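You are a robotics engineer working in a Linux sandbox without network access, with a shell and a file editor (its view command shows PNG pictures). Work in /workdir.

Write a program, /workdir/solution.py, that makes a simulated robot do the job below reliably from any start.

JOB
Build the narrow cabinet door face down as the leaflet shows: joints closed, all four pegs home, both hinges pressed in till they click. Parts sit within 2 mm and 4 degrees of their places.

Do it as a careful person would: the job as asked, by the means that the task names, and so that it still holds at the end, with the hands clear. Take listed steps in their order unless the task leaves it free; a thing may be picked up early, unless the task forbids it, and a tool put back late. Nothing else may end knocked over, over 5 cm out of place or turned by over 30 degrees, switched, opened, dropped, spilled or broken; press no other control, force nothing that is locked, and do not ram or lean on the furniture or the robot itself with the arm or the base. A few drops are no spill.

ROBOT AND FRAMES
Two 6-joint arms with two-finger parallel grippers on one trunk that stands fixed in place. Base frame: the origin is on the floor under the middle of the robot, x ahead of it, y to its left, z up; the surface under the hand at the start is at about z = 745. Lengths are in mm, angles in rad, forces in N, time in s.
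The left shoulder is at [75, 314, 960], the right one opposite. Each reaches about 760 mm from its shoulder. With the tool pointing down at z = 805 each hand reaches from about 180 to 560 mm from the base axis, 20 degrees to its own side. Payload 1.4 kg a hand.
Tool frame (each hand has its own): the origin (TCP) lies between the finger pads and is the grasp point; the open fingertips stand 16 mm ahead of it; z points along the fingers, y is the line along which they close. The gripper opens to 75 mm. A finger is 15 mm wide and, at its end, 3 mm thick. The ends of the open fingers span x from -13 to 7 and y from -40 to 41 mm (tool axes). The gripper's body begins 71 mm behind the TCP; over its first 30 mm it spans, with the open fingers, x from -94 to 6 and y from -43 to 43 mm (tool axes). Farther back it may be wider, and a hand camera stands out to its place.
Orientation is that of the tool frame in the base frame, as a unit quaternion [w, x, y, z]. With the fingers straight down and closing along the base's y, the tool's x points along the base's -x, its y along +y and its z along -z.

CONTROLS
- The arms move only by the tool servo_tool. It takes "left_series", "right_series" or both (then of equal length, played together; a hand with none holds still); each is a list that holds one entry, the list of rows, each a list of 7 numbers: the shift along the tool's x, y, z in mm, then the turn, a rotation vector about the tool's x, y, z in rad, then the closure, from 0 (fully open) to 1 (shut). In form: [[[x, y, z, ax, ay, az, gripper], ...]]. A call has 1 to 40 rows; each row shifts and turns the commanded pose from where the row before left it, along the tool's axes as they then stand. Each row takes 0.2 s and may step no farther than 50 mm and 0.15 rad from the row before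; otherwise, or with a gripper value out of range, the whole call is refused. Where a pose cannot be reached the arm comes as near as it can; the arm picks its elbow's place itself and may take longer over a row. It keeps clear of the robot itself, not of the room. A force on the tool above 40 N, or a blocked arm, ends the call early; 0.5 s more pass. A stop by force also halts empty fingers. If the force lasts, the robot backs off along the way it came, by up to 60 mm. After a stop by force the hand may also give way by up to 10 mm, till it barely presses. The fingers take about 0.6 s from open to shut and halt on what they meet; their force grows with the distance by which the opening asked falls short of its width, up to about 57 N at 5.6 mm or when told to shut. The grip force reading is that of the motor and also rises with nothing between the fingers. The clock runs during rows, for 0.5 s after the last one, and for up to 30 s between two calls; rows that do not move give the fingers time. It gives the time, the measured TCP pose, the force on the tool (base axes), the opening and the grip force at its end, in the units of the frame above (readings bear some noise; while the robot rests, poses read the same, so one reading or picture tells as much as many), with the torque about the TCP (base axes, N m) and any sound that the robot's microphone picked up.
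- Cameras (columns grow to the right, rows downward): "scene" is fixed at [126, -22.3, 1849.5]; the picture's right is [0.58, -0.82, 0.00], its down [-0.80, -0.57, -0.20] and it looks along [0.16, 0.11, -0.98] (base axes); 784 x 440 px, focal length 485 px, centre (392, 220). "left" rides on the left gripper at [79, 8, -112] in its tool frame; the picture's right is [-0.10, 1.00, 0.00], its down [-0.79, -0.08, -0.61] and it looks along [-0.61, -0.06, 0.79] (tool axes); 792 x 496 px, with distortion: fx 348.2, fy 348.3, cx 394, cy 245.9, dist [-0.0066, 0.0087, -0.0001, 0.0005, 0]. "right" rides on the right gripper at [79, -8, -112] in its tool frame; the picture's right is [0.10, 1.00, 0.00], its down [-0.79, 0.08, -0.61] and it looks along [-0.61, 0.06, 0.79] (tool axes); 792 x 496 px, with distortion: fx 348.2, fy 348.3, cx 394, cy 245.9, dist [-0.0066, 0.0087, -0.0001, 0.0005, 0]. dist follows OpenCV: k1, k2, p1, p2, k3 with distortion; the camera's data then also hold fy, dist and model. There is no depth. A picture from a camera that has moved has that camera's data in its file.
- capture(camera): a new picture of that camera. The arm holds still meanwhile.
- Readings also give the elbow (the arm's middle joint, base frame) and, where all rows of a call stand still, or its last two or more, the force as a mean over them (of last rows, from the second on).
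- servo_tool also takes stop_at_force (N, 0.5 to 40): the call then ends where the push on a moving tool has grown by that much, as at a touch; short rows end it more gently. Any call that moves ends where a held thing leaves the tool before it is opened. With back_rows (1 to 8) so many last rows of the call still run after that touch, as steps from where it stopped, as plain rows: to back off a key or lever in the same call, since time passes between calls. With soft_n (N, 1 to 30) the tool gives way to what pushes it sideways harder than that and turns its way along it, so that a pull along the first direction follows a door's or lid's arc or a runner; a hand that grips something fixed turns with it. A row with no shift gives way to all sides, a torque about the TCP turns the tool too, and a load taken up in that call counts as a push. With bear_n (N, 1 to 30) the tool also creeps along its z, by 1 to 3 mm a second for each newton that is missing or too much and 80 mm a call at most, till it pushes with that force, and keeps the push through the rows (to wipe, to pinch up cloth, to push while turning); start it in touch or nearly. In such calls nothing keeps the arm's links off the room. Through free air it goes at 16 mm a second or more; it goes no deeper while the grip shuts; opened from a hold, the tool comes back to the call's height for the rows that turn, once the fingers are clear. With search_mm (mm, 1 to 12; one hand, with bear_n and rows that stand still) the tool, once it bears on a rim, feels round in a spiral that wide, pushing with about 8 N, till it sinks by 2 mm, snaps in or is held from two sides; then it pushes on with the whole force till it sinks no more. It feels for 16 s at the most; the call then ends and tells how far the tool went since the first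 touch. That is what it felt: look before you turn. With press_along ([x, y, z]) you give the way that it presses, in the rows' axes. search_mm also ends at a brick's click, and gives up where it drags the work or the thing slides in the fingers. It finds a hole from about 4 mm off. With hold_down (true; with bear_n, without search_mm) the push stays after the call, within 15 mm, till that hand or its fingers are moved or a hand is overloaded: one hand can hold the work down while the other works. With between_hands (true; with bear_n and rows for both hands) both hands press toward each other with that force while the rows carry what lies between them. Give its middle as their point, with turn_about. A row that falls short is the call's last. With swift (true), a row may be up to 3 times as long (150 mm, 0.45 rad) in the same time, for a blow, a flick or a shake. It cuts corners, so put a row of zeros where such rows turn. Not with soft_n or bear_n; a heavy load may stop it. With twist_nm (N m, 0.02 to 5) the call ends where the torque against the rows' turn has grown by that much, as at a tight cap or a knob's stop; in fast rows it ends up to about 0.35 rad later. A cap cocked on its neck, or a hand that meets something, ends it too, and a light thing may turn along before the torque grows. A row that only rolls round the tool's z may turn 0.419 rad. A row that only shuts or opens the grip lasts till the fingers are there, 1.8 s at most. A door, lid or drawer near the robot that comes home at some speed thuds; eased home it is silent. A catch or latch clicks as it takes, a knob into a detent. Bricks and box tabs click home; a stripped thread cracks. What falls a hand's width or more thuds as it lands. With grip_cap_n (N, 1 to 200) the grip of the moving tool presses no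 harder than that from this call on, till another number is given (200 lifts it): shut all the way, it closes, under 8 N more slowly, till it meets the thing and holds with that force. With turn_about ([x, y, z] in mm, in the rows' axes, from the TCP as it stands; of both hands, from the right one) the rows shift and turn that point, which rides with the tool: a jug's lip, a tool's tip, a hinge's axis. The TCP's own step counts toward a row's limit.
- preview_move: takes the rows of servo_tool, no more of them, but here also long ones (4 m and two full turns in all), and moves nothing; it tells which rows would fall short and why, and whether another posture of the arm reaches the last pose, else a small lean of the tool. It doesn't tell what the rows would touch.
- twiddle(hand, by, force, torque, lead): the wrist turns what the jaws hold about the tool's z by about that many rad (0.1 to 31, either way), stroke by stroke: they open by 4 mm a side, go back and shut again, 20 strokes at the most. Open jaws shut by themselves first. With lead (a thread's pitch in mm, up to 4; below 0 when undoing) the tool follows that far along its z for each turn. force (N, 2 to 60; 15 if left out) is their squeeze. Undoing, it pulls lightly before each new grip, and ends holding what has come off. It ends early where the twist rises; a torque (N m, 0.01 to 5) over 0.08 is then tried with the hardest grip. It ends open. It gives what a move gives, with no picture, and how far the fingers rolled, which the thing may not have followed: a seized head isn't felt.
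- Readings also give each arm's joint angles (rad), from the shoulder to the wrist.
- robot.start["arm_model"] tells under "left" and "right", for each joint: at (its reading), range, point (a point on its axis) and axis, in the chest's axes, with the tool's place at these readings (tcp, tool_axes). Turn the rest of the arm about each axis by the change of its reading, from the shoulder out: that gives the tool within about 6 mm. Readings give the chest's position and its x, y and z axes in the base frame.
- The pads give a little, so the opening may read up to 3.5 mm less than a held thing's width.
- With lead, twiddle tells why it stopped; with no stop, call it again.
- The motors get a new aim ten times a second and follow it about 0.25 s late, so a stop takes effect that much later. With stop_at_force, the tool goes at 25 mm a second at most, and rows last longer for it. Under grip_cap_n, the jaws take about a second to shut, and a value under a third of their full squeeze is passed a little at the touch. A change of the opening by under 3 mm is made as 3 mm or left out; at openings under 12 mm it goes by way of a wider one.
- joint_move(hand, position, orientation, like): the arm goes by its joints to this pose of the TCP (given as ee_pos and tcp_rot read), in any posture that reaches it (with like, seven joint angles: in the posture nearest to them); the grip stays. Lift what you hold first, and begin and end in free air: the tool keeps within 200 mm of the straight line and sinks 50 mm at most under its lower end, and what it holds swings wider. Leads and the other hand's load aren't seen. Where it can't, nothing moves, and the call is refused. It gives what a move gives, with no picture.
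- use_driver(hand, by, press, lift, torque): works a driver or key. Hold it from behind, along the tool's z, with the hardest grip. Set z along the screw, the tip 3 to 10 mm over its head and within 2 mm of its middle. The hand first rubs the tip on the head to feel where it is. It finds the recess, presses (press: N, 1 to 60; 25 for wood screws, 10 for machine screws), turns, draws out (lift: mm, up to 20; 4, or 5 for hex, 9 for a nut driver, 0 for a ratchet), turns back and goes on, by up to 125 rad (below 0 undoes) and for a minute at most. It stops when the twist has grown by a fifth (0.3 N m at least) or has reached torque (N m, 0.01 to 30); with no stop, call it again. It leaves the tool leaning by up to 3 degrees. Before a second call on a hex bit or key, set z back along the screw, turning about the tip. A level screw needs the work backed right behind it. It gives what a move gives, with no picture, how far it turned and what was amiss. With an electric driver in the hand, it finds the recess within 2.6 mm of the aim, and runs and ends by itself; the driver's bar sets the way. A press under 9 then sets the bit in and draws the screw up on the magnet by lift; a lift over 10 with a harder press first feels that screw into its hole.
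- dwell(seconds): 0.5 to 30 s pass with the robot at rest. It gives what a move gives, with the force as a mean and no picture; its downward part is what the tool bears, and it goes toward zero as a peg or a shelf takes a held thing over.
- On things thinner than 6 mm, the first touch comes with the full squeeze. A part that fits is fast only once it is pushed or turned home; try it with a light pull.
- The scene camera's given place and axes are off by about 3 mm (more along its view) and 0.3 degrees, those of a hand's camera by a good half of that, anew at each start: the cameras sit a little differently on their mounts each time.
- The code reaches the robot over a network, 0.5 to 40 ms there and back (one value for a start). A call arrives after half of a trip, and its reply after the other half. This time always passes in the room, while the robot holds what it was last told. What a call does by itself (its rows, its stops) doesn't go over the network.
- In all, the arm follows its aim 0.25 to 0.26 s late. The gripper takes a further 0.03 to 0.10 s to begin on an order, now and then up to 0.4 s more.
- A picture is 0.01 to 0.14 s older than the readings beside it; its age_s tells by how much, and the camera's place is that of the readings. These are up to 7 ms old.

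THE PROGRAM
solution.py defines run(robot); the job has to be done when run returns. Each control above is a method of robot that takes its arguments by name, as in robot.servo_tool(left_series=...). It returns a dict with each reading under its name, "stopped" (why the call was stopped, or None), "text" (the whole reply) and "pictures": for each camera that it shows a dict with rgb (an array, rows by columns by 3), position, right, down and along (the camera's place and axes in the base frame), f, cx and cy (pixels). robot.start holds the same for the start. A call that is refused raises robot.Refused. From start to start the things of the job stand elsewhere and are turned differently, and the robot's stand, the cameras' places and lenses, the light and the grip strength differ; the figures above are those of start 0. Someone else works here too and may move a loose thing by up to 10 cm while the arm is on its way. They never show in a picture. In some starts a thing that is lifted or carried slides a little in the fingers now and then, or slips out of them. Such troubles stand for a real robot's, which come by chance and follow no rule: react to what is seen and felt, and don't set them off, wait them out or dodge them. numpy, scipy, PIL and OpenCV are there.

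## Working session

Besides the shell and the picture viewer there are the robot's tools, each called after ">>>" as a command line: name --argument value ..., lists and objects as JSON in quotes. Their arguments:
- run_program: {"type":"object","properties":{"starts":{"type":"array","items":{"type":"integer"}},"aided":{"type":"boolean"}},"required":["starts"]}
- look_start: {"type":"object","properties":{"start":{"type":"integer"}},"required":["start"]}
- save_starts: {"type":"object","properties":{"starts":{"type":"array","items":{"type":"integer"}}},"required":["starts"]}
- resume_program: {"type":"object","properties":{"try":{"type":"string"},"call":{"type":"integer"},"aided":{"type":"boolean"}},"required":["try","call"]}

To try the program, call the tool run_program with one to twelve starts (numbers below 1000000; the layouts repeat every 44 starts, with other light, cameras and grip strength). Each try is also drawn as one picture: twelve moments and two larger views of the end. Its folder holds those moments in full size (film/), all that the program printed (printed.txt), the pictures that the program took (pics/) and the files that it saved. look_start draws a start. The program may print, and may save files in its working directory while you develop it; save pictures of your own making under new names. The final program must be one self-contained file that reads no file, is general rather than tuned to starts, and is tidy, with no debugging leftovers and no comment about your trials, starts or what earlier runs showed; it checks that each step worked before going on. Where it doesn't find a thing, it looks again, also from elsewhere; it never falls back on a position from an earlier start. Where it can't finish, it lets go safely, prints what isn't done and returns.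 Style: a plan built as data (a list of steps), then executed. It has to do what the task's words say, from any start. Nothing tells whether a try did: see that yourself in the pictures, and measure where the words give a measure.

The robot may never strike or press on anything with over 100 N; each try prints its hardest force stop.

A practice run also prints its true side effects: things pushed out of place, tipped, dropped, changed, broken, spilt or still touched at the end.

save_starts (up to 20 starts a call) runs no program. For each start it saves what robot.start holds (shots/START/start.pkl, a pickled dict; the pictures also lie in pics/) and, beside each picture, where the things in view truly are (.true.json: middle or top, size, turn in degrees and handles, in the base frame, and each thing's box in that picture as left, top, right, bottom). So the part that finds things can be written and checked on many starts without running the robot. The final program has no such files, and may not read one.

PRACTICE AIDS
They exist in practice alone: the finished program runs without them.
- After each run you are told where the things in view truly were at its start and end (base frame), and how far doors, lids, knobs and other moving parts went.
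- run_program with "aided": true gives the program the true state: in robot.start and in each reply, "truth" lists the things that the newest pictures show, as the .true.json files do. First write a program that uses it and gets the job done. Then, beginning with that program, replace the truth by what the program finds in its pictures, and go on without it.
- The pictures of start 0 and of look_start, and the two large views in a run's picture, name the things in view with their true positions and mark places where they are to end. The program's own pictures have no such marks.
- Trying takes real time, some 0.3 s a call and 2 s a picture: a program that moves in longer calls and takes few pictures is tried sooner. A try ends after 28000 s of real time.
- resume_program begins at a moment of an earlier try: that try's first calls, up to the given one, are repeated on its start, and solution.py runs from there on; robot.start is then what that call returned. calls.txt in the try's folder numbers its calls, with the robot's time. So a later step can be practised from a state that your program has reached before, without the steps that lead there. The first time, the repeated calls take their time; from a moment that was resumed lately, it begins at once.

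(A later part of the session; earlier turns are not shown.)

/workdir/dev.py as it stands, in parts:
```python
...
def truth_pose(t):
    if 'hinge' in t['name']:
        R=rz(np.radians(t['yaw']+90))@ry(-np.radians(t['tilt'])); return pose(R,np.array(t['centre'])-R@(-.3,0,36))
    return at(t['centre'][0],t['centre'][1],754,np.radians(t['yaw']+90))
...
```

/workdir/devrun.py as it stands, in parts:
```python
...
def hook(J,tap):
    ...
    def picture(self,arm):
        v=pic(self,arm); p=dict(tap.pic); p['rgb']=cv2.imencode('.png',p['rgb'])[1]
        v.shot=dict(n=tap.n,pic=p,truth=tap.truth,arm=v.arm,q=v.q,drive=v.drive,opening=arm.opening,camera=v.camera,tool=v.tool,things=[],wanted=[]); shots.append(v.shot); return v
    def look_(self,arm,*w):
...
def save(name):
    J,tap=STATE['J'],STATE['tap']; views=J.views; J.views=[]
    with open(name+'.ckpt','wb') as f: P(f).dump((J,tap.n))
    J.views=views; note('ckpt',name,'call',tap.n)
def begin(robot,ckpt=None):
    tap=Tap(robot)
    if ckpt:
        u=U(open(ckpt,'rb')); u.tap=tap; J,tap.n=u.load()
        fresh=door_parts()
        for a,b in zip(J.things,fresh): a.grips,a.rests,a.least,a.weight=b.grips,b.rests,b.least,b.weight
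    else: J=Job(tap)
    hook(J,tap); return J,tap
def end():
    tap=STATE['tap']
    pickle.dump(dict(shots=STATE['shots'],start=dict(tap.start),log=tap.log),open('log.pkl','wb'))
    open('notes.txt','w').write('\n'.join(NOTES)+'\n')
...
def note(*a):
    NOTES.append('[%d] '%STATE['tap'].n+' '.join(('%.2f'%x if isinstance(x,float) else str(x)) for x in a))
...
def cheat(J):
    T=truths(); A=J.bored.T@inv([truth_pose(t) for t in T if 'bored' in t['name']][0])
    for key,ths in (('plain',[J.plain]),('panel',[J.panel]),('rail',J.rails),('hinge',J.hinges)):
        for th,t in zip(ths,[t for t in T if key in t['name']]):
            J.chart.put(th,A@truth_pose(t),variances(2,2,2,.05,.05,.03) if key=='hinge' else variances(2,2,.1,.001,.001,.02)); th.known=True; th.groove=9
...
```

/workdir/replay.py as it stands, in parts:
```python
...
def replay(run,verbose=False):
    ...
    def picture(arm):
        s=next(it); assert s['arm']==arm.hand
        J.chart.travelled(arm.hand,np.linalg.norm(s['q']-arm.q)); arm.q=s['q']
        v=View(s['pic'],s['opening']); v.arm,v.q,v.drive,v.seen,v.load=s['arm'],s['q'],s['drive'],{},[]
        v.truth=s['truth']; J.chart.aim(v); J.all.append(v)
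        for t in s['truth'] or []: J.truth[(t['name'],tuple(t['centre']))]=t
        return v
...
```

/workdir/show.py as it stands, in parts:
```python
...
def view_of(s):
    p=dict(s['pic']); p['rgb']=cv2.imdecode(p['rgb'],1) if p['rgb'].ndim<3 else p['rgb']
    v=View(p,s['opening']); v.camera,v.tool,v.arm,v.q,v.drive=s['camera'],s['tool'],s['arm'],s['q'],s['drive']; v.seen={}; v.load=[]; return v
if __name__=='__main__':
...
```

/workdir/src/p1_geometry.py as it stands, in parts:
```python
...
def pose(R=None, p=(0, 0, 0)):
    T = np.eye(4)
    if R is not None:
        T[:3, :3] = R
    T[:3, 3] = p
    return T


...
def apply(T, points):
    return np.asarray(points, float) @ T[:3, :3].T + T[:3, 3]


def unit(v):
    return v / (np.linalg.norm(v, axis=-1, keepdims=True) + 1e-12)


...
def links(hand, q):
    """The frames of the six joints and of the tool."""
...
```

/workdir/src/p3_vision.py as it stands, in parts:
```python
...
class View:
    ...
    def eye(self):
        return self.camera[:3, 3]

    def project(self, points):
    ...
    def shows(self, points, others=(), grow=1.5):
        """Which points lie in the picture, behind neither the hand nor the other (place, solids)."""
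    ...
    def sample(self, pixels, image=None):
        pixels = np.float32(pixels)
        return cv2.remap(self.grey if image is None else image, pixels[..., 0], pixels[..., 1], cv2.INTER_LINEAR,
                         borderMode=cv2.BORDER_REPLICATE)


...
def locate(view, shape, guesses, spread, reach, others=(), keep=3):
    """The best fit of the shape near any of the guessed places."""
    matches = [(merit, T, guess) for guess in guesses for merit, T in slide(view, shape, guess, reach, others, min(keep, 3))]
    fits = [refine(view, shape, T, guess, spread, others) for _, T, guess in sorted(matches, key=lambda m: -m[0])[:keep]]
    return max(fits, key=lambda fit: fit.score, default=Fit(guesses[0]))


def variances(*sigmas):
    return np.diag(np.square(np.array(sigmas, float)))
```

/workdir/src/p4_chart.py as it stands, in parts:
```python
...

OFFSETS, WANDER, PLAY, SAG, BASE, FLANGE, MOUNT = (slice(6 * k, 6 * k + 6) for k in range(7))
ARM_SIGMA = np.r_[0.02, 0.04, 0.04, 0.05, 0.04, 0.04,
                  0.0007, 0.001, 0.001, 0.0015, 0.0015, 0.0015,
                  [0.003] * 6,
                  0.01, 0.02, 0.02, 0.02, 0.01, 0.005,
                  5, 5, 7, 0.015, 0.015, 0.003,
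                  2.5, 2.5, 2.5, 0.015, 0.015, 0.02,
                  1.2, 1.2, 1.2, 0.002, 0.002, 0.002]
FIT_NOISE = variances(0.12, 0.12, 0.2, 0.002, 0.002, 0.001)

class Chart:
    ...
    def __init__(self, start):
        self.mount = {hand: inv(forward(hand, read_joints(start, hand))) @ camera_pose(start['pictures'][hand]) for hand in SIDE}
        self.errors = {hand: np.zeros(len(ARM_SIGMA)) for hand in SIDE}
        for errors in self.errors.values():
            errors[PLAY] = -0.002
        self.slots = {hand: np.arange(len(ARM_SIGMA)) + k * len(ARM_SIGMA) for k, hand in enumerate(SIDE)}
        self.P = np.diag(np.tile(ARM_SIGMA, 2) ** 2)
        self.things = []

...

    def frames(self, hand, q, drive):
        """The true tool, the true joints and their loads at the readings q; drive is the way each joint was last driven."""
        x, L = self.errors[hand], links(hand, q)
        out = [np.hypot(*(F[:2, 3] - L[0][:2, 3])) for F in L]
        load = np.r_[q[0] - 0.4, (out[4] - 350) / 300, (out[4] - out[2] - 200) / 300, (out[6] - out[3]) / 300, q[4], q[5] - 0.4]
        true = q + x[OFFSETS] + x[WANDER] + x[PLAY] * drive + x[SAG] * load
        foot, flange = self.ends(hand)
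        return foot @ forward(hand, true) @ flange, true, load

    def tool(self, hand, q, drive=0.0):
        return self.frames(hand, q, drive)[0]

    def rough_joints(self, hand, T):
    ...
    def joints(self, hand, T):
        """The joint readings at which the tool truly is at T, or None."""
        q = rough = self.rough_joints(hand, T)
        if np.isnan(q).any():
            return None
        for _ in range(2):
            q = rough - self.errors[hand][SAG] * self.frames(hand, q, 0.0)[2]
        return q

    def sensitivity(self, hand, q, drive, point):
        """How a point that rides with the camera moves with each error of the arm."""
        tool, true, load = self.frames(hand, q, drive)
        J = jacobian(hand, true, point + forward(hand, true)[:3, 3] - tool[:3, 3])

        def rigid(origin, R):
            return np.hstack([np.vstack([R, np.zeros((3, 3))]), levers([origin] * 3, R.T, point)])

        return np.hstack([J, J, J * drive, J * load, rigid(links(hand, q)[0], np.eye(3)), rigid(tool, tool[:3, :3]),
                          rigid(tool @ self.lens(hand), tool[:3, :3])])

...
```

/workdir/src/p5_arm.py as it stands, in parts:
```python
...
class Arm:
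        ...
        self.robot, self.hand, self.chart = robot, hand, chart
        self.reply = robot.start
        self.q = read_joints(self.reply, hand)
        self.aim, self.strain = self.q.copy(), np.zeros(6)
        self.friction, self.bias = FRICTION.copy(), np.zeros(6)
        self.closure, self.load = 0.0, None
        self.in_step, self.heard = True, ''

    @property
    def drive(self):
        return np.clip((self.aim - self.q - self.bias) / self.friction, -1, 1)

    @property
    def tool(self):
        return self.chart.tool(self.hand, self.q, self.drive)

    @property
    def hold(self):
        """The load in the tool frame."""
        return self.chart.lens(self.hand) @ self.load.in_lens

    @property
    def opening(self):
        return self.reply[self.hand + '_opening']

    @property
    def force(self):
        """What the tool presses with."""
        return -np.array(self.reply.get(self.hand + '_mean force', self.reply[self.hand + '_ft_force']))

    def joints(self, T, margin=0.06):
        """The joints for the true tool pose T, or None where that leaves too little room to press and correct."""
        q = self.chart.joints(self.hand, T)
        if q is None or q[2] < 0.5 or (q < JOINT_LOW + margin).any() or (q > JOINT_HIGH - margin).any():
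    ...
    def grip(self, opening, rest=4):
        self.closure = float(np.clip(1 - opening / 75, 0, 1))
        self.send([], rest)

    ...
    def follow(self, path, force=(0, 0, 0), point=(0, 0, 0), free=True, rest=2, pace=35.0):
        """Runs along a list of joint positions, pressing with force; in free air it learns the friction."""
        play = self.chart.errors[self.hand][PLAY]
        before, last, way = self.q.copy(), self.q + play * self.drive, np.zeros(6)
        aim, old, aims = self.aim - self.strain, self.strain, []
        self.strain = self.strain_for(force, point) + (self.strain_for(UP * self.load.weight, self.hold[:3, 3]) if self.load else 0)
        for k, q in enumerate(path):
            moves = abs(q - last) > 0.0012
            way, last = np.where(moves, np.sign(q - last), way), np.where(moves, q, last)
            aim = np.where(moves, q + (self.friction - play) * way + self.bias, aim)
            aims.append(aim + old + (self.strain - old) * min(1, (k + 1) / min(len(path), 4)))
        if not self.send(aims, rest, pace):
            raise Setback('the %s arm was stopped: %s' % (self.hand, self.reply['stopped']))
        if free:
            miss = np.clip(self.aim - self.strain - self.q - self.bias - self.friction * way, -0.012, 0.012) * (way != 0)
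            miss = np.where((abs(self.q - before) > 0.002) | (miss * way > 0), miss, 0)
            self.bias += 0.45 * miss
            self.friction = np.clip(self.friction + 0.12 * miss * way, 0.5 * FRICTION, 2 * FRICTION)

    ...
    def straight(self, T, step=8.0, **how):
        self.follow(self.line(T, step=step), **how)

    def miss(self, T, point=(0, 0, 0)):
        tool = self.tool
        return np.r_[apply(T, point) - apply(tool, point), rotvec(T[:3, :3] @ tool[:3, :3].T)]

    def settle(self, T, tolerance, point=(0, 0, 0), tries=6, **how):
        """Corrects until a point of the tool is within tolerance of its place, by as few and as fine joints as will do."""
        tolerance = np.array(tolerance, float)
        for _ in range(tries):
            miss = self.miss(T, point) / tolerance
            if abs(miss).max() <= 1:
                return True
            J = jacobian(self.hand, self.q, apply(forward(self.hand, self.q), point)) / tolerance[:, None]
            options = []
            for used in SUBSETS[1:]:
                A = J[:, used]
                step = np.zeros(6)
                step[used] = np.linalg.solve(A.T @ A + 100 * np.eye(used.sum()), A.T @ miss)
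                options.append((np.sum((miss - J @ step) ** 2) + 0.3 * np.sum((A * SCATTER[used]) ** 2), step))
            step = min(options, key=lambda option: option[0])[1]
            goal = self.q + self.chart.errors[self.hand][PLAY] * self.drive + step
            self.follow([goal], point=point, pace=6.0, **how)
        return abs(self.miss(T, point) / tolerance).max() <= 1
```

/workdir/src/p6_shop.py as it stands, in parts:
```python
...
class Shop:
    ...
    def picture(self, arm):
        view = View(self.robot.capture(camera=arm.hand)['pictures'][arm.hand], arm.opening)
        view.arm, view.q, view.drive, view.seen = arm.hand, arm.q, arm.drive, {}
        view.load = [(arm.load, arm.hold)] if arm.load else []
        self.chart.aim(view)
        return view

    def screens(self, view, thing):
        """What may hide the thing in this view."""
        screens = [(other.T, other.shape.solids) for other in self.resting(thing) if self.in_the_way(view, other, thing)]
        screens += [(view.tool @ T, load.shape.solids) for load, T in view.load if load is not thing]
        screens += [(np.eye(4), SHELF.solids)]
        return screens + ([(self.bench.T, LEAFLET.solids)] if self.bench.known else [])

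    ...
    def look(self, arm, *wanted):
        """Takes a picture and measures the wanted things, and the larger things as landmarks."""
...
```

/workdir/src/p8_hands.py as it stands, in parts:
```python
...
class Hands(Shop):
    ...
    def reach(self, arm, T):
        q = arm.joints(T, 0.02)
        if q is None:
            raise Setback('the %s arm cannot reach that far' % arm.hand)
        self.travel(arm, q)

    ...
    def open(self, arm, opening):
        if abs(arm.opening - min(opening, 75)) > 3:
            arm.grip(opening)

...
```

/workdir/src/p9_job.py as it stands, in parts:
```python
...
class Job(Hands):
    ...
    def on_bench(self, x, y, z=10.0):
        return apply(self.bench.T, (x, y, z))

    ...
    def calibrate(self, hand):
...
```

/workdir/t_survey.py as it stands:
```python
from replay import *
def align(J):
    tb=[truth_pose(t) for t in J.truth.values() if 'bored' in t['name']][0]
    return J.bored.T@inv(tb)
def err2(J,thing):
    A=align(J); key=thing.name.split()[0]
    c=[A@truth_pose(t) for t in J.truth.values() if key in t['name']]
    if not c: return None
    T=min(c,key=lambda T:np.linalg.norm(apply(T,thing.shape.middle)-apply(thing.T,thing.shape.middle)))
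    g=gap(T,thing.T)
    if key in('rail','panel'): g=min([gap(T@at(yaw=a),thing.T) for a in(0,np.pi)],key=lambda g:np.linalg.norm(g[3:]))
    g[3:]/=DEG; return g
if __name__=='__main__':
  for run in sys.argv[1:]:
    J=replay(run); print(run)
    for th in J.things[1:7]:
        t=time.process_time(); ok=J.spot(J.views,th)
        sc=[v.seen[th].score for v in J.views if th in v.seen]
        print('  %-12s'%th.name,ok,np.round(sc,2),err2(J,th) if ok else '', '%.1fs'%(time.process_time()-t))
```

>>> run_program --starts '[0,36]' --aided true

```text
start 0: the program ran to its end; ended at 215 s after 141 calls; force stops 0; side effects: none; picture: runs/013_start0/film.png
truly, at the start (base frame, mm): bored stile middle [501.0, 46.0, 763.0], turned -90.0 degrees; plain stile middle [367.0, 427.0, 763.0], turned -6.0 degrees; door rail middle [266.0, -87.0, 763.0], turned -81.0 degrees; door rail middle [310.0, -289.0, 763.0], turned 90.0 degrees; raised door panel middle [455.0, -239.0, 760.0], turned -90.0 degrees; walnut peg middle [451.0, 326.0, 772.0], turned -90.0 degrees; walnut peg middle [451.0, 281.0, 772.0], turned -90.0 degrees; walnut peg middle [501.0, 326.0, 772.0], turned -90.0 degrees; walnut peg middle [501.0, 281.0, 772.0], turned -90.0 degrees; press-in hinge middle [290.0, 304.0, 790.0], turned -90.0 degrees; press-in hinge middle [224.0, 250.0, 760.0], turned -89.0 degrees; door layout board middle [488.0, 46.0, 756.0], turned -90.0 degrees; cabinet door leaflet middle [651.0, 46.0, 887.0], turned -90.0 degrees
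truly, at the end (base frame, mm): bored stile middle [506.0, 47.0, 763.0], turned -90.0 degrees; plain stile middle [367.0, 427.0, 763.0], turned -6.0 degrees; door rail middle [456.0, 171.0, 763.0], turned -90.0 degrees; door rail middle [436.0, -77.0, 763.0], turned 92.0 degrees; raised door panel middle [456.0, -239.0, 760.0], turned -90.0 degrees; walnut peg middle [451.0, 326.0, 772.0], turned -90.0 degrees; walnut peg middle [451.0, 281.0, 772.0], turned -90.0 degrees; walnut peg middle [501.0, 326.0, 772.0], turned -90.0 degrees; walnut peg middle [501.0, 281.0, 772.0], turned -90.0 degrees; press-in hinge middle [290.0, 304.0, 790.0], turned -90.0 degrees; press-in hinge middle [224.0, 250.0, 760.0], turned -89.0 degrees; door layout board middle [488.0, 46.0, 756.0], turned -90.0 degrees; cabinet door leaflet middle [652.0, 46.0, 887.0], turned -90.0 degrees

start 36: the program ran to its end; ended at 79 s after 42 calls; force stops 0; side effects: none; picture: runs/013_start36/film.png
truly, at the start (base frame, mm): bored stile middle [500.0, -4.0, 763.0], turned -90.0 degrees; plain stile middle [396.0, 361.0, 763.0], turned 0.0 degrees; door rail middle [269.0, -240.0, 763.0], turned 107.0 degrees; door rail middle [292.0, -341.0, 763.0], turned -85.0 degrees; raised door panel middle [455.0, -289.0, 760.0], turned -90.0 degrees; walnut peg middle [451.0, 276.0, 772.0], turned -90.0 degrees; walnut peg middle [451.0, 231.0, 772.0], turned -90.0 degrees; walnut peg middle [501.0, 276.0, 772.0], turned -90.0 degrees; walnut peg middle [501.0, 231.0, 772.0], turned -90.0 degrees; press-in hinge middle [290.0, 254.0, 790.0], turned -90.0 degrees; press-in hinge middle [400.0, 271.0, 766.0], turned 109.0 degrees; door layout board middle [488.0, -4.0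, 756.0], turned -90.0 degrees; cabinet door leaflet middle [651.0, -4.0, 887.0], turned -90.0 degrees
truly, at the end (base frame, mm): bored stile middle [500.0, -4.0, 763.0], turned -90.0 degrees; plain stile middle [396.0, 361.0, 763.0], turned 0.0 degrees; door rail middle [271.0, -238.0, 763.0], turned 107.0 degrees; door rail middle [292.0, -341.0, 763.0], turned -85.0 degrees; raised door panel middle [455.0, -289.0, 760.0], turned -90.0 degrees; walnut peg middle [451.0, 276.0, 772.0], turned -90.0 degrees; walnut peg middle [451.0, 231.0, 772.0], turned -90.0 degrees; walnut peg middle [501.0, 276.0, 772.0], turned -90.0 degrees; walnut peg middle [501.0, 231.0, 772.0], turned -90.0 degrees; press-in hinge middle [290.0, 254.0, 790.0], turned -90.0 degrees; press-in hinge middle [400.0, 271.0, 766.0], turned 109.0 degrees; door layout board middle [488.0, -4.0, 756.0], turned -90.0 degrees; folded orange t-shirt middle [412.0, -578.0, 754.0], turned -91.0 degrees; folded orange t-shirt middle [404.0, -581.0, 774.0], turned -89.0 degrees; cabinet door leaflet middle [651.0, -4.0, 887.0], turned -90.0 degrees
```

```bash
cd /workdir && cut -c1-170 runs/013_start0/notes.txt; tail -12 runs/013_start36/notes.txt | cut -c1-200; python3 show.py 013_start36 -l 33 50
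```

```text
[32] ckpt cal call 32
[53] TRUTH boredsti [501, 46, 763] y0 t0; doorrai [417, 167, 765] y0 t0; doorrai [310, -289, 763] y180 t0;
[54] shove 23.53 0.00 [23.53 -0.54 -0.66 -2.52 -1.51 -0.8 ] [-0.07 -0.7  -2.55]
[55] shove 20.55 0.00 [20.55  0.36 -1.48 -1.12  3.43 -1.19] [ 2.74 -0.45 -0.07]
[56] shove 16.34 0.00 [16.35  1.11 -0.99  2.94  2.25  0.8 ] [ 2.7  -0.48  0.09]
[57] shove 13.57 0.00 [13.57 -0.09 -0.71  1.68  0.25  3.92] [ 2.57 -0.58 -0.03]
[58] shove 11.14 0.00 [11.14  0.11 -0.03  0.09 -1.44  3.16] [ 2.45 -0.75  0.62]
[59] shove 9.60 0.00 [ 9.6   0.61 -1.23  0.36 -0.53  3.16] [ 2.61 -0.43  0.32]
[60] shove 7.84 0.00 [ 7.84  0.19 -0.81 -1.65 -6.95  1.08] [ 2.95 -0.68  0.21]
[61] shove 6.21 0.00 [ 6.21  0.26  0.   -3.69 -5.74  1.08] [ 3.35 -0.72 -1.  ]
[62] shove 6.62 1.00 [  6.63   0.47   0.21  -3.32 -10.15   5.84] [ 3.53 -0.77 -0.89]
[63] shove 5.67 1.00 [  5.67   0.58  -0.07   0.18 -13.34   3.  ] [ 5.06 -0.96 -0.55]
[64] shove 4.95 2.30 [ 4.95 -0.28 -0.25  0.7  -9.62  1.03] [-0.58  1.19 -0.2 ]
[65] shove 4.38 3.99 [  4.39   0.85  -0.3    0.39 -10.5    1.02] [ 5.76 -0.17 -0.17]
[66] shove 3.41 3.99 [ 3.41  0.21 -0.28  1.29 -7.7   4.04] [ 6.14 -0.1  -0.81]
[67] shove 3.57 6.19 [ 3.57  0.16  0.12  0.72 -9.54  4.02] [ 7.45 -0.77 -0.47]
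[68] TRUTH boredsti [506, 46, 763] y0 t0; doorrai [435, 167, 764] y0 t1; doorrai [310, -289, 763] y180 t0;
[68] depth [-70.04 121.15  -0.04]
[68] shove 4.18 0.00 [ -0.09   4.19   0.37   0.58 -12.12   6.59] [ 7.45 -0.77 -0.47]
[69] shove 4.24 1.00 [ 0.89  4.24 -0.94  5.29 -3.52  4.66] [-2.24  1.64 -0.5 ]
[70] shove -0.23 0.60 [ 0.16 -0.23 -0.52 -1.77 -2.91 -3.4 ] [-2.01  1.63 -0.06]
[71] depth [-70.12 123.98   0.26]
[71] shove 28.08 0.00 [28.08 -0.52 -0.37 -1.31 -3.6  -6.75] [-2.01  1.63 -0.06]
[72] shove 25.69 0.00 [25.69 -0.24 -0.32 -4.12 -3.7   2.65] [ 2.69 -0.19 -0.27]
[73] shove 22.89 0.00 [22.89  0.12  0.04  2.94 -0.85 -2.67] [ 2.81 -0.3   0.18]
[74] shove 20.64 0.00 [20.64 -0.34 -0.11  2.59 -0.95  0.18] [ 2.71 -0.13  0.15]
[75] shove 19.07 0.00 [19.07  0.12 -0.45  2.27 -1.94  0.15] [ 2.89 -0.58  0.33]
[76] shove 16.84 0.00 [16.84 -0.09 -0.13  2.26 -1.96  0.57] [ 3.18 -0.38  0.32]
[77] shove 14.51 0.00 [14.52  0.59 -0.71  2.79 -0.09  0.58] [ 2.64 -0.75  0.38]
[78] shove 12.81 0.00 [12.82  0.71 -0.16  2.21 -2.03  1.46] [ 3.1  -0.69  0.46]
[79] shove 11.17 0.00 [11.17  0.22 -0.26  1.93 -2.99  2.77] [ 3.19 -0.28  0.64]
[80] shove 8.47 0.00 [ 8.48  0.81 -0.19  1.17 -1.92  2.14] [ 2.84 -0.61  0.4 ]
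[81] shove 8.40 1.00 [  8.4   -0.18  -0.27  -1.35 -10.63   0.04] [ 3.38 -0.52  0.4 ]
[82] shove 8.07 2.30 [  8.07  -0.11   0.45  -1.99 -12.8   -2.08] [ 4.18  0.03 -0.22]
[83] shove 7.61 3.99 [ 7.61  0.04 -0.37 -0.74 -8.48 -0.68] [0.69 1.8  0.29]
[84] shove 7.02 6.19 [  7.02   0.18   0.71  -1.21 -10.04  -2.7 ] [ 8.07  0.04 -0.36]
[85] shove 5.94 6.19 [ 5.94  0.5   0.27 -0.42 -7.3  -2.68] [10.7  -0.52 -0.01]
[86] shove 5.59 9.04 [ 5.59  0.6  -0.04 -0.1  -6.21 -2.67] [11.3  -0.12 -0.16]
[87] shove 4.44 9.04 [ 4.44  0.57 -0.48 -1.51 -3.89 -2.66] [13.12 -0.02 -0.25]
[88] shove 5.25 12.76 [ 5.26  0.33  0.19 -3.19 -9.62 -2.71] [13.44 -0.12 -0.25]
[89] shove 3.26 12.76 [ 3.27  0.39 -0.47 -1.57 -4.07 -5.67] [16.07 -0.01 -0.45]
[90] shove 2.82 17.58 [ 2.82  0.53 -0.52 -1.56 -4.01 -3.67] [17.05 -0.12 -0.23]
[91] TRUTH boredsti [506, 47, 764] y0 t0; doorrai [456, 171, 764] y0 t1; doorrai [310, -289, 763] y180 t0;
[91] depth [-49.95 124.22   0.28]
[95] final [-57.08 124.64   1.32] -0.27 stile [11.11  0.77  0.02]
[95] TRUTH boredsti [506, 47, 763] y0 t0; doorrai [456, 171, 763] y0 t0; doorrai [311, -289, 763] y180 t0;
[95] ckpt rail1 call 95
[111] TRUTH boredsti [506, 47, 763] y0 t0; doorrai [456, 171, 763] y0 t0; doorrai [425, -73, 764] y180 t0;
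[112] shove 23.42 0.00 [23.42 -0.22 -0.91  1.58 -0.6  -1.16] [ 0.52  0.75 -2.29]
[113] shove 21.70 0.00 [21.67 -2.34 -0.78 -2.72  2.19 -7.44] [ 2.19  0.82 -0.36]
[114] shove 19.87 0.00 [19.86 -0.55 -0.5   1.18 -4.56 -2.4 ] [2.49 0.87 0.03]
[115] shove 17.97 0.00 [17.95 -1.2  -1.    1.58 -0.98 -2.16] [ 2.12  1.36 -0.21]
[116] shove 15.91 0.00 [15.89 -1.27 -0.58  0.91  1.59 -5.11] [ 2.32  0.9  -0.15]
[117] shove 14.70 0.00 [14.68 -1.48 -0.26 -1.29 -5.31 -4.96] [ 2.46  0.65 -0.16]
[118] shove 14.13 1.00 [14.12 -0.79 -0.7  -1.19 -6.61 -3.03] [ 3.58  0.91 -0.51]
[119] shove 13.54 2.30 [13.53 -0.72 -0.48  2.23 -7.5  -6.79] [ 4.98  1.64 -1.11]
[120] shove 12.76 3.99 [12.76 -0.01 -0.61  2.71 -9.43 -1.46] [ 6.27  1.16 -1.09]
[121] shove 12.31 6.19 [12.31  0.17 -0.16  4.52 -8.62 -1.18] [ 7.77  0.96 -1.25]
[122] TRUTH boredsti [506, 47, 763] y0 t0; doorrai [456, 171, 763] y0 t0; doorrai [435, -74, 764] y180 t1;
[122] depth [ -71.27 -120.86    0.31]
[122] shove 4.28 0.00 [-0.15 -4.28 -0.12  4.4  -9.47 -1.99] [ 7.77  0.96 -1.25]
[123] shove 4.67 1.00 [ 0.75 -4.68 -0.93 -2.83 -3.27 -7.03] [-1.12 -2.14 -0.56]
[124] shove 4.07 2.30 [ 1.02 -4.09 -0.47 -0.94 -3.31 -4.45] [-0.55 -2.15 -0.3 ]
[125] depth [ -71.52 -121.13    0.42]
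[125] shove 29.49 0.00 [29.45 -3.28 -0.54 -0.91 -3.21 -1.23] [-0.55 -2.15 -0.3 ]
[126] shove 30.15 1.00 [ 30.1   -3.41   0.11   0.82  -7.07 -12.65] [ 2.93  0.44 -0.5 ]
[127] shove 29.10 1.00 [ 29.05  -3.58  -1.04   0.27  -2.35 -11.13] [ 2.42 -1.09 -3.62]
[128] shove 29.65 2.30 [ 29.61  -3.26  -0.14   2.38  -6.21 -11.1 ] [ 5.08  0.98 -1.7 ]
[129] shove 29.24 3.99 [29.21 -2.36 -0.07  2.44 -6.38 -9.1 ] [ 3.59 -0.97 -3.6 ]
[130] shove 28.32 3.99 [28.28 -2.88 -0.51  0.79 -3.37 -9.15] [ 5.38 -0.94 -4.7 ]
[131] shove 28.95 6.19 [28.92 -2.51  0.39  2.31 -6.46 -8.13] [ 8.3   0.25 -1.5 ]
[132] shove 27.38 6.19 [27.34 -2.83 -0.4   0.02 -2.3  -7.19] [ 9.42  0.53 -1.31]
[133] shove 27.85 9.04 [27.81 -2.72 -0.42  2.65 -2.97 -7.89] [10.41  0.84 -1.33]
[134] shove 26.96 12.76 [26.93 -2.64  0.12  1.91 -1.63 -6.92] [12.85  0.8  -0.94]
[135] shove 25.03 12.76 [25.   -2.14  0.01  1.53  2.5  -2.67] [17.33  1.05 -1.07]
[136] shove 25.24 17.58 [ 25.21  -2.64  -0.24   5.27   0.01 -30.39] [16.02  1.33 -0.94]
[137] TRUTH boredsti [506, 47, 763] y0 t0; doorrai [456, 171, 763] y0 t0; doorrai [436, -77, 764] y182 t1;
[137] depth [ -70.23 -123.54   -0.23]
[141] final [ -74.26 -122.52    0.69] -177.50 stile [10.91 -0.42  0.01]
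[141] TRUTH boredsti [506, 47, 763] y0 t0; doorrai [456, 171, 763] y0 t0; doorrai [436, -77, 763] y182 t0;
[141] ckpt rail2 call 141
    self.take(arm, thing, grip)
    ~~~~~~~~~^^^^^^^^^^^^^^^^^^
  File "/workdir/src/p8_hands.py", line 135, in take
    arm.straight(raised(arm.tool, 24))
    ~~~~~~~~~~~~^^^^^^^^^^^^^^^^^^^^^^
  File "/workdir/src/p5_arm.py", line 128, in straight
    self.follow(self.line(T, step=step), **how)
    ~~~~~~~~~~~^^^^^^^^^^^^^^^^^^^^^^^^^^^^^^^^
  File "/workdir/src/p5_arm.py", line 110, in follow
    raise Setback('the %s arm was stopped: %s' % (self.hand, self.reply['stopped']))
p1_geometry.Setback: the right arm was stopped: stopped in row 6 (right hand): the held thing left the tool; the commanded pose is now the measured one

36 r pan:0.98 rai:0.83 rai:0.65 ben:0.81
38 r pan:0.97 rai:0.84 rai:0.60 ben:0.60
41 r pan:0.96 rai:0.76 rai:0.61 ben:0.51
```

```bash
cd /workdir && rm -f v/a.png; python3 show.py 013_start0 -l 33 141 | cut -c1-110; python3 show.py 013_start0 53 95 111 141; cp v/a.png v/b.png; python3 show.py 013_start36 38 41
```

```text
34 l pan:0.97 rai:0.73 rai:0.60 ben:0.72
36 l bor:0.77 pan:0.95 rai:0.72 rai:0.54 ben:0.82
39 l bor:0.63 pan:0.96 rai:0.64 rai:0.63 ben:0.82
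41 l bor:0.77 pan:0.82 *rai:0.65 ben:0.52
43 l bor:0.80 *rai:0.58 ben:0.78
51 l bor:0.87 *rai:0.66 ben:0.74
53 l bor:0.63 *rai:0.66 ben:0.56
68 l bor:0.79 *rai:0.62 ben:0.51
71 l bor:0.91 *rai:0.63 ben:0.66
91 l bor:0.91 *rai:0.58 ben:0.37
95 l rai:0.64 ben:0.79
99 r bor:0.92 rai:0.75
101 r bor:0.78 pan:0.73 rai:0.77
104 r bor:0.94 pan:0.93 rai:0.72
106 r bor:0.90 pan:0.73 *rai:0.71
108 r bor:0.81 pan:0.81 *rai:0.53
111 r bor:0.79 pan:0.65 *rai:0.70
122 r bor:0.96 pan:0.88 *rai:0.60
125 r bor:0.95 pan:0.85 *rai:0.61
137 r bor:0.93 *rai:0.62
141 r pan:0.71 rai:0.71
```

View /workdir/v/b.png

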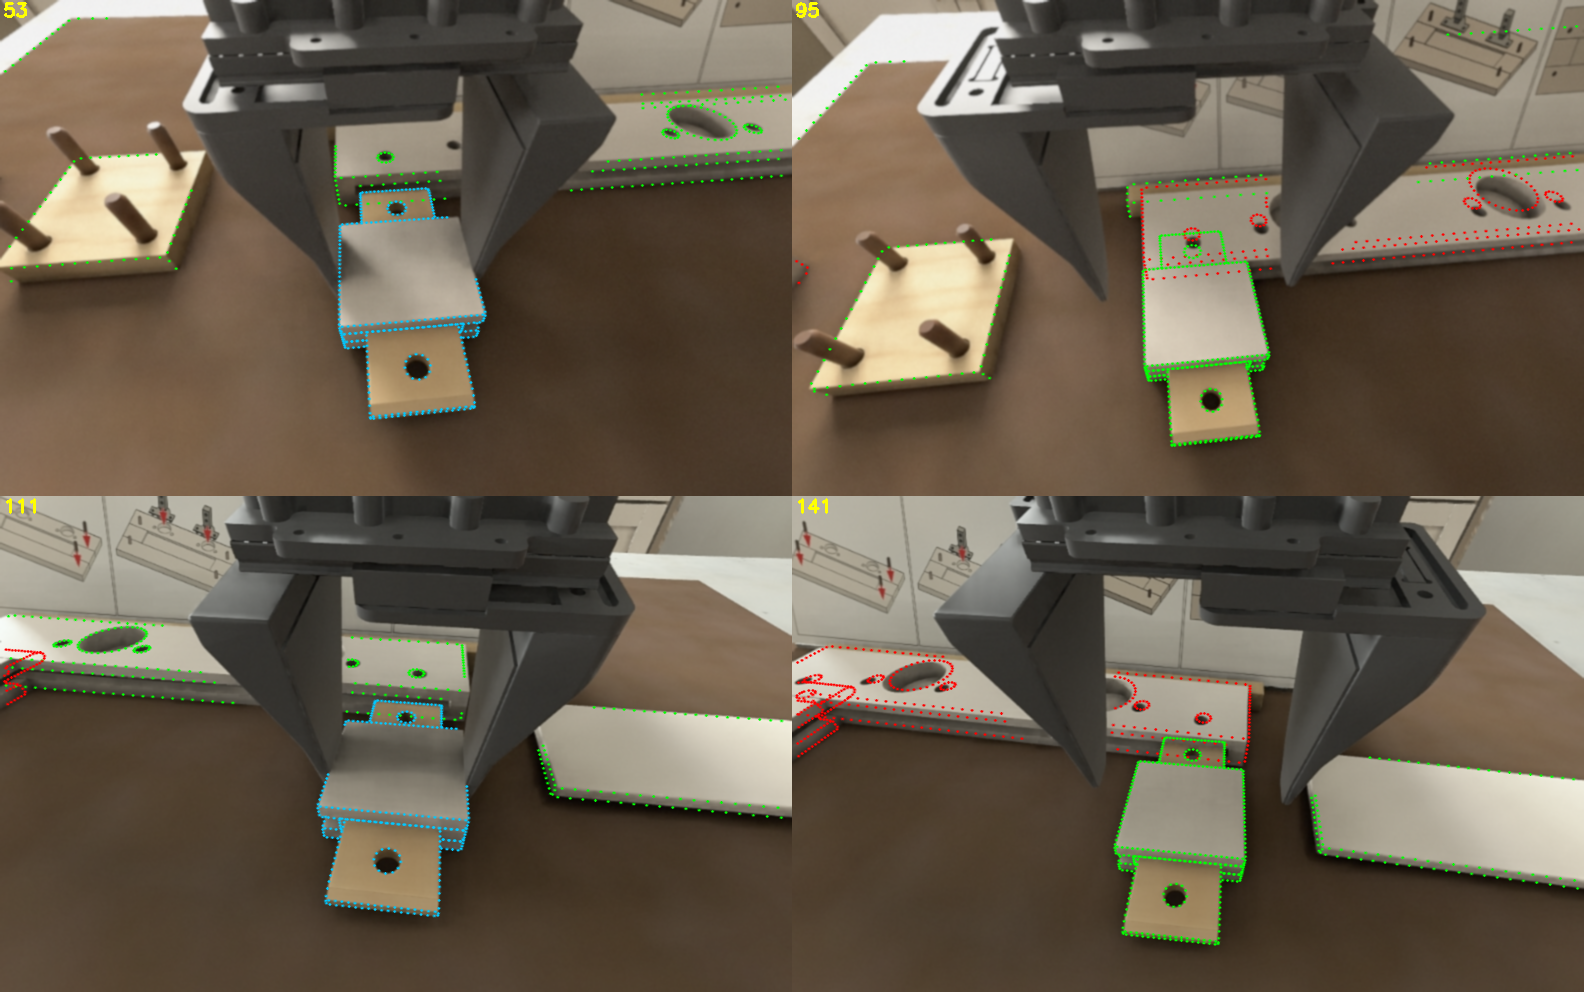

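View /workdir/v/a.png

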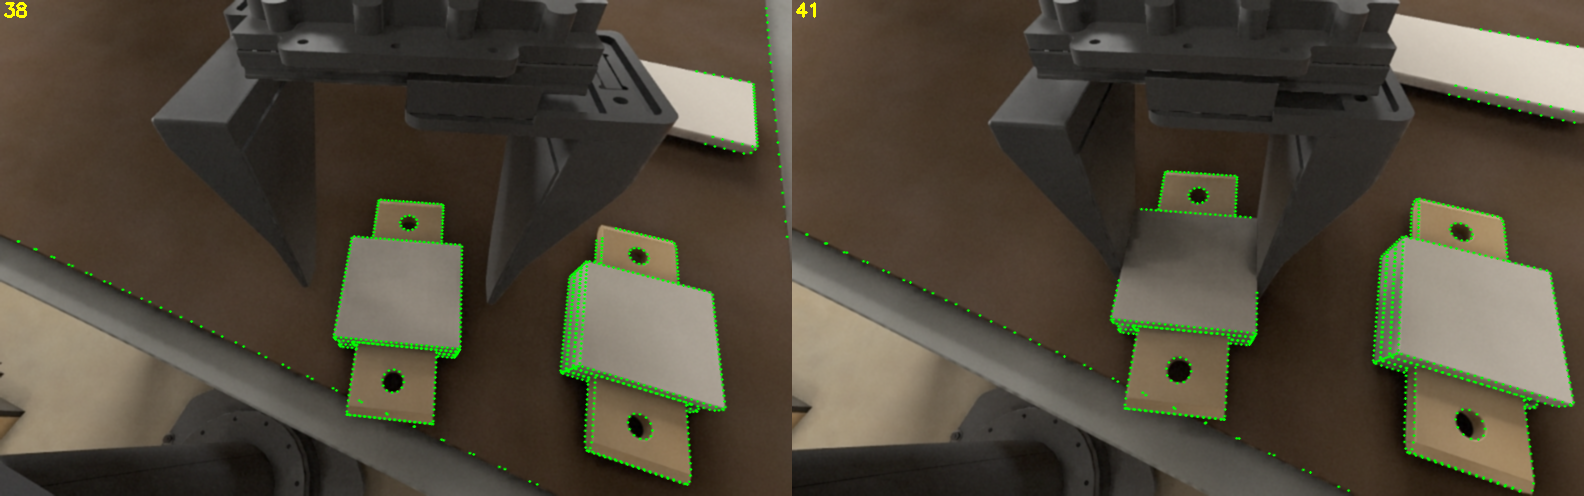

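```bash
cd /workdir && cat > t_groove.py <<'EOF'
from t_survey import *
def contrast(J,view,rail,side):
    xs=np.linspace(-20,20,21); zs=np.array([16,9.5,3.]); 
    P=apply(rail.T,np.array([[(x,26*side,z) for x in xs] for z in zs]))
    toward=unit(view.eye-P[1,10]); face=side*rail.T[:3,1]
    if toward@face<0.15: return None
    ok=view.shows(P.reshape(-1,3),J.screens(view,rail),3).reshape(3,-1).all(0)
    if ok.sum()<8: return None
    uv=view.project(P); px=np.linalg.norm(uv[0,10]-uv[2,10])
    g=np.median(view.sample(uv)[:,ok],1)
    return toward@face,px,g,np.log(g[1])-np.log(g[[0,2]]).mean()
for run in sys.argv[1:]:
    J=replay(run); A=align(J)
    for rail,t in zip(J.rails,[t for t in J.truth.values() if 'rail' in t['name']]):
        J.chart.put(rail,A@truth_pose(t),variances(2,2,.1,.001,.001,.02)); rail.known=True
    for v in J.all:
        J.chart.aim(v)
        for rail in J.rails:
            T0=rail.T
            fit=locate(v,RAIL,[rail.T],variances(4,4,3,.01,.01,.03),10,J.screens(v,rail))
            if fit.score<0.5: continue
            rail.T=fit.T
            for side in(-1,1):
                c=contrast(J,v,rail,side)
                if c and c[1]>4: print('G' if side<0 else 'P','%.2f %.1f %.2f'%(c[0],c[1],c[3]),*c[2].astype(int))
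            rail.T=T0
EOF
python3 t_groove.py 011_start0 $(cd runs; ls -d 012_*) > /tmp/g.txt; python3 - <<'EOF'
import numpy as np
R=[l.split() for l in open('/tmp/g.txt')]
for k in 'GP':
    a=np.array([[float(x) for x in r[1:]] for r in R if r[0]==k]); a=a[np.argsort(a[:,1])]
    print(k,len(a)); print(' '.join('%.0f:%.2f'%(r[1],r[2]) for r in a)); print(a[-6:,3:].astype(int).tolist())
EOF
```

```text
G 36
4:-0.16 5:-0.20 5:-0.02 6:-0.07 6:-0.11 6:-0.20 7:-0.17 7:-0.75 7:-0.20 8:-0.59 8:-0.66 8:-0.58 8:-0.58 9:-0.47 9:-0.60 9:-0.65 9:-0.45 9:-0.71 9:-0.67 10:-0.19 10:-0.38 10:-0.38 11:-0.73 11:-0.37 12:-0.53 12:-0.61 12:-0.60 12:-0.49 12:-0.62 12:-0.60 13:-0.41 14:-0.57 14:-0.65 14:-0.46 16:-0.42 18:-0.59
[[157, 94, 128], [113, 54, 81], [126, 58, 99], [147, 85, 124], [160, 92, 123], [179, 90, 147]]
P 26
5:0.07 5:0.01 6:0.03 6:-0.02 6:0.04 6:0.03 8:0.05 8:0.01 8:0.03 8:0.02 9:0.01 9:0.01 9:0.02 11:0.13 11:0.01 12:0.04 12:0.04 12:0.03 12:0.03 13:0.04 14:0.04 14:0.02 14:0.04 16:0.03 17:0.05 18:0.00
[[154, 149, 133], [137, 131, 121], [154, 149, 133], [144, 136, 120], [154, 149, 130], [176, 163, 151]]
```

```bash
cd /workdir && cat > ed.py <<'EOF'
def sub(f,a,b,n=1):
    f='/workdir/'+f if not f.startswith('/') else f
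    s=open(f).read(); assert a in s,(f,a[:60]); open(f,'w').write(s.replace(a,b,n))
def between(f,a,b,new):
    f='/workdir/'+f if not f.startswith('/') else f
    s=open(f).read(); i=s.index(a); j=s.index(b,i+1) if b else len(s); open(f,'w').write(s[:i]+new+s[j:])
EOF
python3 - <<'EOF'
from ed import *
f='src/p4_chart.py'
sub(f,"OFFSETS, WANDER, PLAY, SAG, BASE, FLANGE, MOUNT = (slice(6 * k, 6 * k + 6) for k in range(7))","OFFSETS, WANDER, PLAY, FLEX, SAG, BASE, FLANGE, MOUNT = (slice(6 * k, 6 * k + 6) for k in range(8))")
sub(f,"""                  [0.003] * 6,
""","""                  [0.003] * 6,
                  [0.06] * 6,
""")
sub(f,"            errors[PLAY] = -0.002\n","            errors[PLAY], errors[FLEX] = -0.002, -0.06\n")
sub(f,'''    def frames(self, hand, q, drive):
        """The true tool, the true joints and their loads at the readings q; drive is the way each joint was last driven."""''','''    def frames(self, hand, q, effort=AT_EASE):
        """The true tool and joints, and the joints' loads, at the readings q; effort is each joint's last way and its strain."""''')
sub(f,"x[PLAY] * drive + x[SAG] * load","x[PLAY] * effort[0] + x[FLEX] * effort[1] + x[SAG] * load")
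sub(f,'''    def tool(self, hand, q, drive=0.0):
        return self.frames(hand, q, drive)[0]''','''    def tool(self, hand, q, effort=AT_EASE):
        return self.frames(hand, q, effort)[0]''')
sub(f,"self.frames(hand, q, 0.0)[2]","self.frames(hand, q)[2]")
sub(f,"def sensitivity(self, hand, q, drive, point):","def sensitivity(self, hand, q, effort, point):")
sub(f,"self.frames(hand, q, drive)\n        J","self.frames(hand, q, effort)\n        J")
sub(f,"""[J, J, J * drive, J * load, rigid(links(hand, q)[0], np.eye(3)), rigid(tool, tool[:3, :3]),
                          rigid(tool""","""[J, J, J * effort[0], J * effort[1], J * load, rigid(links(hand, q)[0], np.eye(3)),
                          rigid(tool, tool[:3, :3]), rigid(tool""")
sub(f,"view.drive","view.effort",9)
sub(f,"FIT_NOISE =","AT_EASE = np.zeros((2, 6))\nFIT_NOISE =")
f='src/p5_arm.py'
between(f,'''    @property
    def drive(self):''','''    @property
    def hold''','''    @property
    def effort(self):
        """Which way each joint was last driven against its friction, and how far it is strained beyond that."""
        lead = self.aim - self.q - self.bias
        way = np.clip((lead - self.strain) / self.friction, -1, 1)
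        return np.array([way, lead - self.friction * way])

    @property
    def give(self):
        """How far the true joints lie from their readings by play and flex."""
        errors = self.chart.errors[self.hand]
        return (np.array([errors[PLAY], errors[FLEX]]) * self.effort).sum(0)

    @property
    def tool(self):
        return self.chart.tool(self.hand, self.q, self.effort)

''')
sub(f,'''        play = self.chart.errors[self.hand][PLAY]
        before, last, way = self.q.copy(), self.q + play * self.drive, np.zeros(6)
        aim, old, aims = self.aim - self.strain, self.strain, []
''','''        play, spring = self.chart.errors[self.hand][PLAY], 1 - self.chart.errors[self.hand][FLEX]
        before, last, way = self.q.copy(), self.q + self.give, np.zeros(6)
        aim, old, aims = self.aim - spring * self.strain, self.strain, []
''')
sub(f,"aims.append(aim + old + (self.strain - old) * min(1, (k + 1) / min(len(path), 4)))","aims.append(aim + spring * (old + (self.strain - old) * min(1, (k + 1) / min(len(path), 4))))")
sub(f,'''            goal = self.q + self.chart.errors[self.hand][PLAY] * self.drive + step
            self.follow([goal], point=point, pace=6.0, **how)''','''            self.follow([self.q + self.give + step], point=point, pace=6.0, **how)''')
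sub('src/p6_shop.py',"view.arm, view.q, view.drive, view.seen = arm.hand, arm.q, arm.drive, {}","view.arm, view.q, view.effort, view.seen = arm.hand, arm.q, arm.effort, {}")
sub('devrun.py','drive=v.drive','effort=v.effort')
sub('show.py',"v.q,v.drive=s['camera'],s['tool'],s['arm'],s['q'],s['drive']","v.q,v.effort=s['camera'],s['tool'],s['arm'],s['q'],s.get('effort')")
sub('replay.py',"v.q,v.drive,v.seen,v.load=s['arm'],s['q'],s['drive'],{},[]","v.q,v.effort,v.seen,v.load=s['arm'],s['q'],np.array([s['drive'],np.zeros(6)]),{},[]")
EOF
cat > solution.py <<'EOF'
import sys; sys.path.insert(0,'/workdir')
from devrun import *
def run(robot):
    J,tap=begin(robot)
    try:
        for h in ('right','left'): J.calibrate(h)
        cheat(J); save('cal')
        for arm in J.arms:
            s=SIDE[arm.hand]
            arm.grip(0)
            for x,y,yaw,pitch in ((-75,30,0,-15),(-70,110,-0.9,0)):
                R=rz(yaw*s)@ry(pitch*DEG)@DOWN
                tool=lambda z: pose(R,J.on_bench(x,y*s,z)-R@FINGERTIP)
                J.reach(arm,tool(25)); J.look(arm); arm.straight(tool(5)); arm.settle(tool(5),(1,1,.5,.02,.02,.02),FINGERTIP); J.look(arm)
                for z in (3,2,1,0,-1,-2,-3):
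                    arm.straight(tool(z),free=False); note(z,arm.miss(tool(0),FINGERTIP)[:3],arm.force)
                for F in ((0,0,-5),(0,0,-12),(0,0,-20),(5,0,-20),(-5,0,-20),(0,5,-20),(0,-5,-20),(0,0,-28),(0,0,-3)):
                    arm.straight(tool(0),force=F,point=FINGERTIP,free=False,pace=10.); a=arm.miss(tool(0),FINGERTIP)
                    v=J.look(arm); note(F,a[:3],(arm.miss(tool(0),FINGERTIP)*(1,1,1,1e3,1e3,1e3)).round(1),arm.force,len(v.seen))
                arm.straight(tool(25),free=False)
            i=J.chart.slots[arm.hand][FLEX]
            note('FLEX',(J.chart.errors[arm.hand][FLEX]*100).round(1),(np.sqrt(np.diag(J.chart.P)[i])*100).round(1),'PLAY',J.chart.errors[arm.hand][PLAY]*1000,'SAG',J.chart.errors[arm.hand][SAG]*1000)
    except Exception: note(traceback.format_exc())
    finally: end()
EOF
```

```text
(no output)
```

>>> run_program --starts '[0,48]' --aided true

```text
start 0: the program ran to its end; ended at 248 s after 178 calls; force stops 0; side effects: none; picture: runs/014_start0/film.png
truly, at the start (base frame, mm): bored stile middle [501.0, 46.0, 763.0], turned -90.0 degrees; plain stile middle [367.0, 427.0, 763.0], turned -6.0 degrees; door rail middle [266.0, -87.0, 763.0], turned -81.0 degrees; door rail middle [310.0, -289.0, 763.0], turned 90.0 degrees; raised door panel middle [455.0, -239.0, 760.0], turned -90.0 degrees; walnut peg middle [451.0, 326.0, 772.0], turned -90.0 degrees; walnut peg middle [451.0, 281.0, 772.0], turned -90.0 degrees; walnut peg middle [501.0, 326.0, 772.0], turned -90.0 degrees; walnut peg middle [501.0, 281.0, 772.0], turned -90.0 degrees; press-in hinge middle [290.0, 304.0, 790.0], turned -90.0 degrees; press-in hinge middle [224.0, 250.0, 760.0], turned -89.0 degrees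; door layout board middle [488.0, 46.0, 756.0], turned -90.0 degrees; cabinet door leaflet middle [651.0, 46.0, 887.0], turned -90.0 degrees
truly, at the end (base frame, mm): bored stile middle [501.0, 46.0, 763.0], turned -90.0 degrees; plain stile middle [367.0, 427.0, 763.0], turned -6.0 degrees; door rail middle [266.0, -87.0, 763.0], turned -81.0 degrees; door rail middle [310.0, -289.0, 763.0], turned 90.0 degrees; raised door panel middle [455.0, -239.0, 760.0], turned -90.0 degrees; press-in hinge middle [224.0, 250.0, 760.0], turned -89.0 degrees; door layout board middle [488.0, 46.0, 756.0], turned -90.0 degrees; cabinet door leaflet middle [651.0, 46.0, 887.0], turned -90.0 degrees; folded orange t-shirt middle [404.0, -531.0, 774.0], turned -89.0 degrees; folded orange t-shirt middle [412.0, -528.0, 754.0], turned -91.0 degrees

start 48: the program ran to its end; ended at 116 s after 68 calls; force stops 0; side effects: dr board is still touched; picture: runs/014_start48/film.png
truly, at the start (base frame, mm): bored stile middle [501.0, 96.0, 763.0], turned -90.0 degrees; plain stile middle [396.0, 461.0, 763.0], turned 0.0 degrees; door rail middle [283.0, -149.0, 763.0], turned 83.0 degrees; door rail middle [287.0, -64.0, 763.0], turned 78.0 degrees; raised door panel middle [455.0, -189.0, 760.0], turned -90.0 degrees; walnut peg middle [451.0, 376.0, 772.0], turned -90.0 degrees; walnut peg middle [451.0, 331.0, 772.0], turned -90.0 degrees; walnut peg middle [501.0, 376.0, 772.0], turned -90.0 degrees; walnut peg middle [501.0, 331.0, 772.0], turned -90.0 degrees; press-in hinge middle [290.0, 354.0, 790.0], turned -90.0 degrees; press-in hinge middle [582.0, 394.0, 766.0], turned 30.0 degrees; door layout board middle [488.0, 96.0, 756.0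], turned -90.0 degrees; cabinet door leaflet middle [651.0, 96.0, 887.0], turned -90.0 degrees
truly, at the end (base frame, mm): bored stile middle [501.0, 96.0, 763.0], turned -90.0 degrees; plain stile middle [396.0, 461.0, 763.0], turned 0.0 degrees; door rail middle [283.0, -149.0, 763.0], turned 83.0 degrees; door rail middle [287.0, -64.0, 763.0], turned 78.0 degrees; raised door panel middle [455.0, -189.0, 760.0], turned -90.0 degrees; walnut peg middle [451.0, 376.0, 772.0], turned -90.0 degrees; walnut peg middle [451.0, 331.0, 772.0], turned -90.0 degrees; walnut peg middle [501.0, 376.0, 772.0], turned -90.0 degrees; walnut peg middle [501.0, 331.0, 772.0], turned -90.0 degrees; press-in hinge middle [290.0, 354.0, 790.0], turned -90.0 degrees; press-in hinge middle [582.0, 394.0, 766.0], turned 30.0 degrees; door layout board middle [488.0, 96.0, 756.0], turned -90.0 degrees; cabinet door leaflet middle [651.0, 96.0, 887.0], turned -90.0 degrees; panel layout board middle [621.0, 96.0, 436.0], turned -90.0 degrees
```

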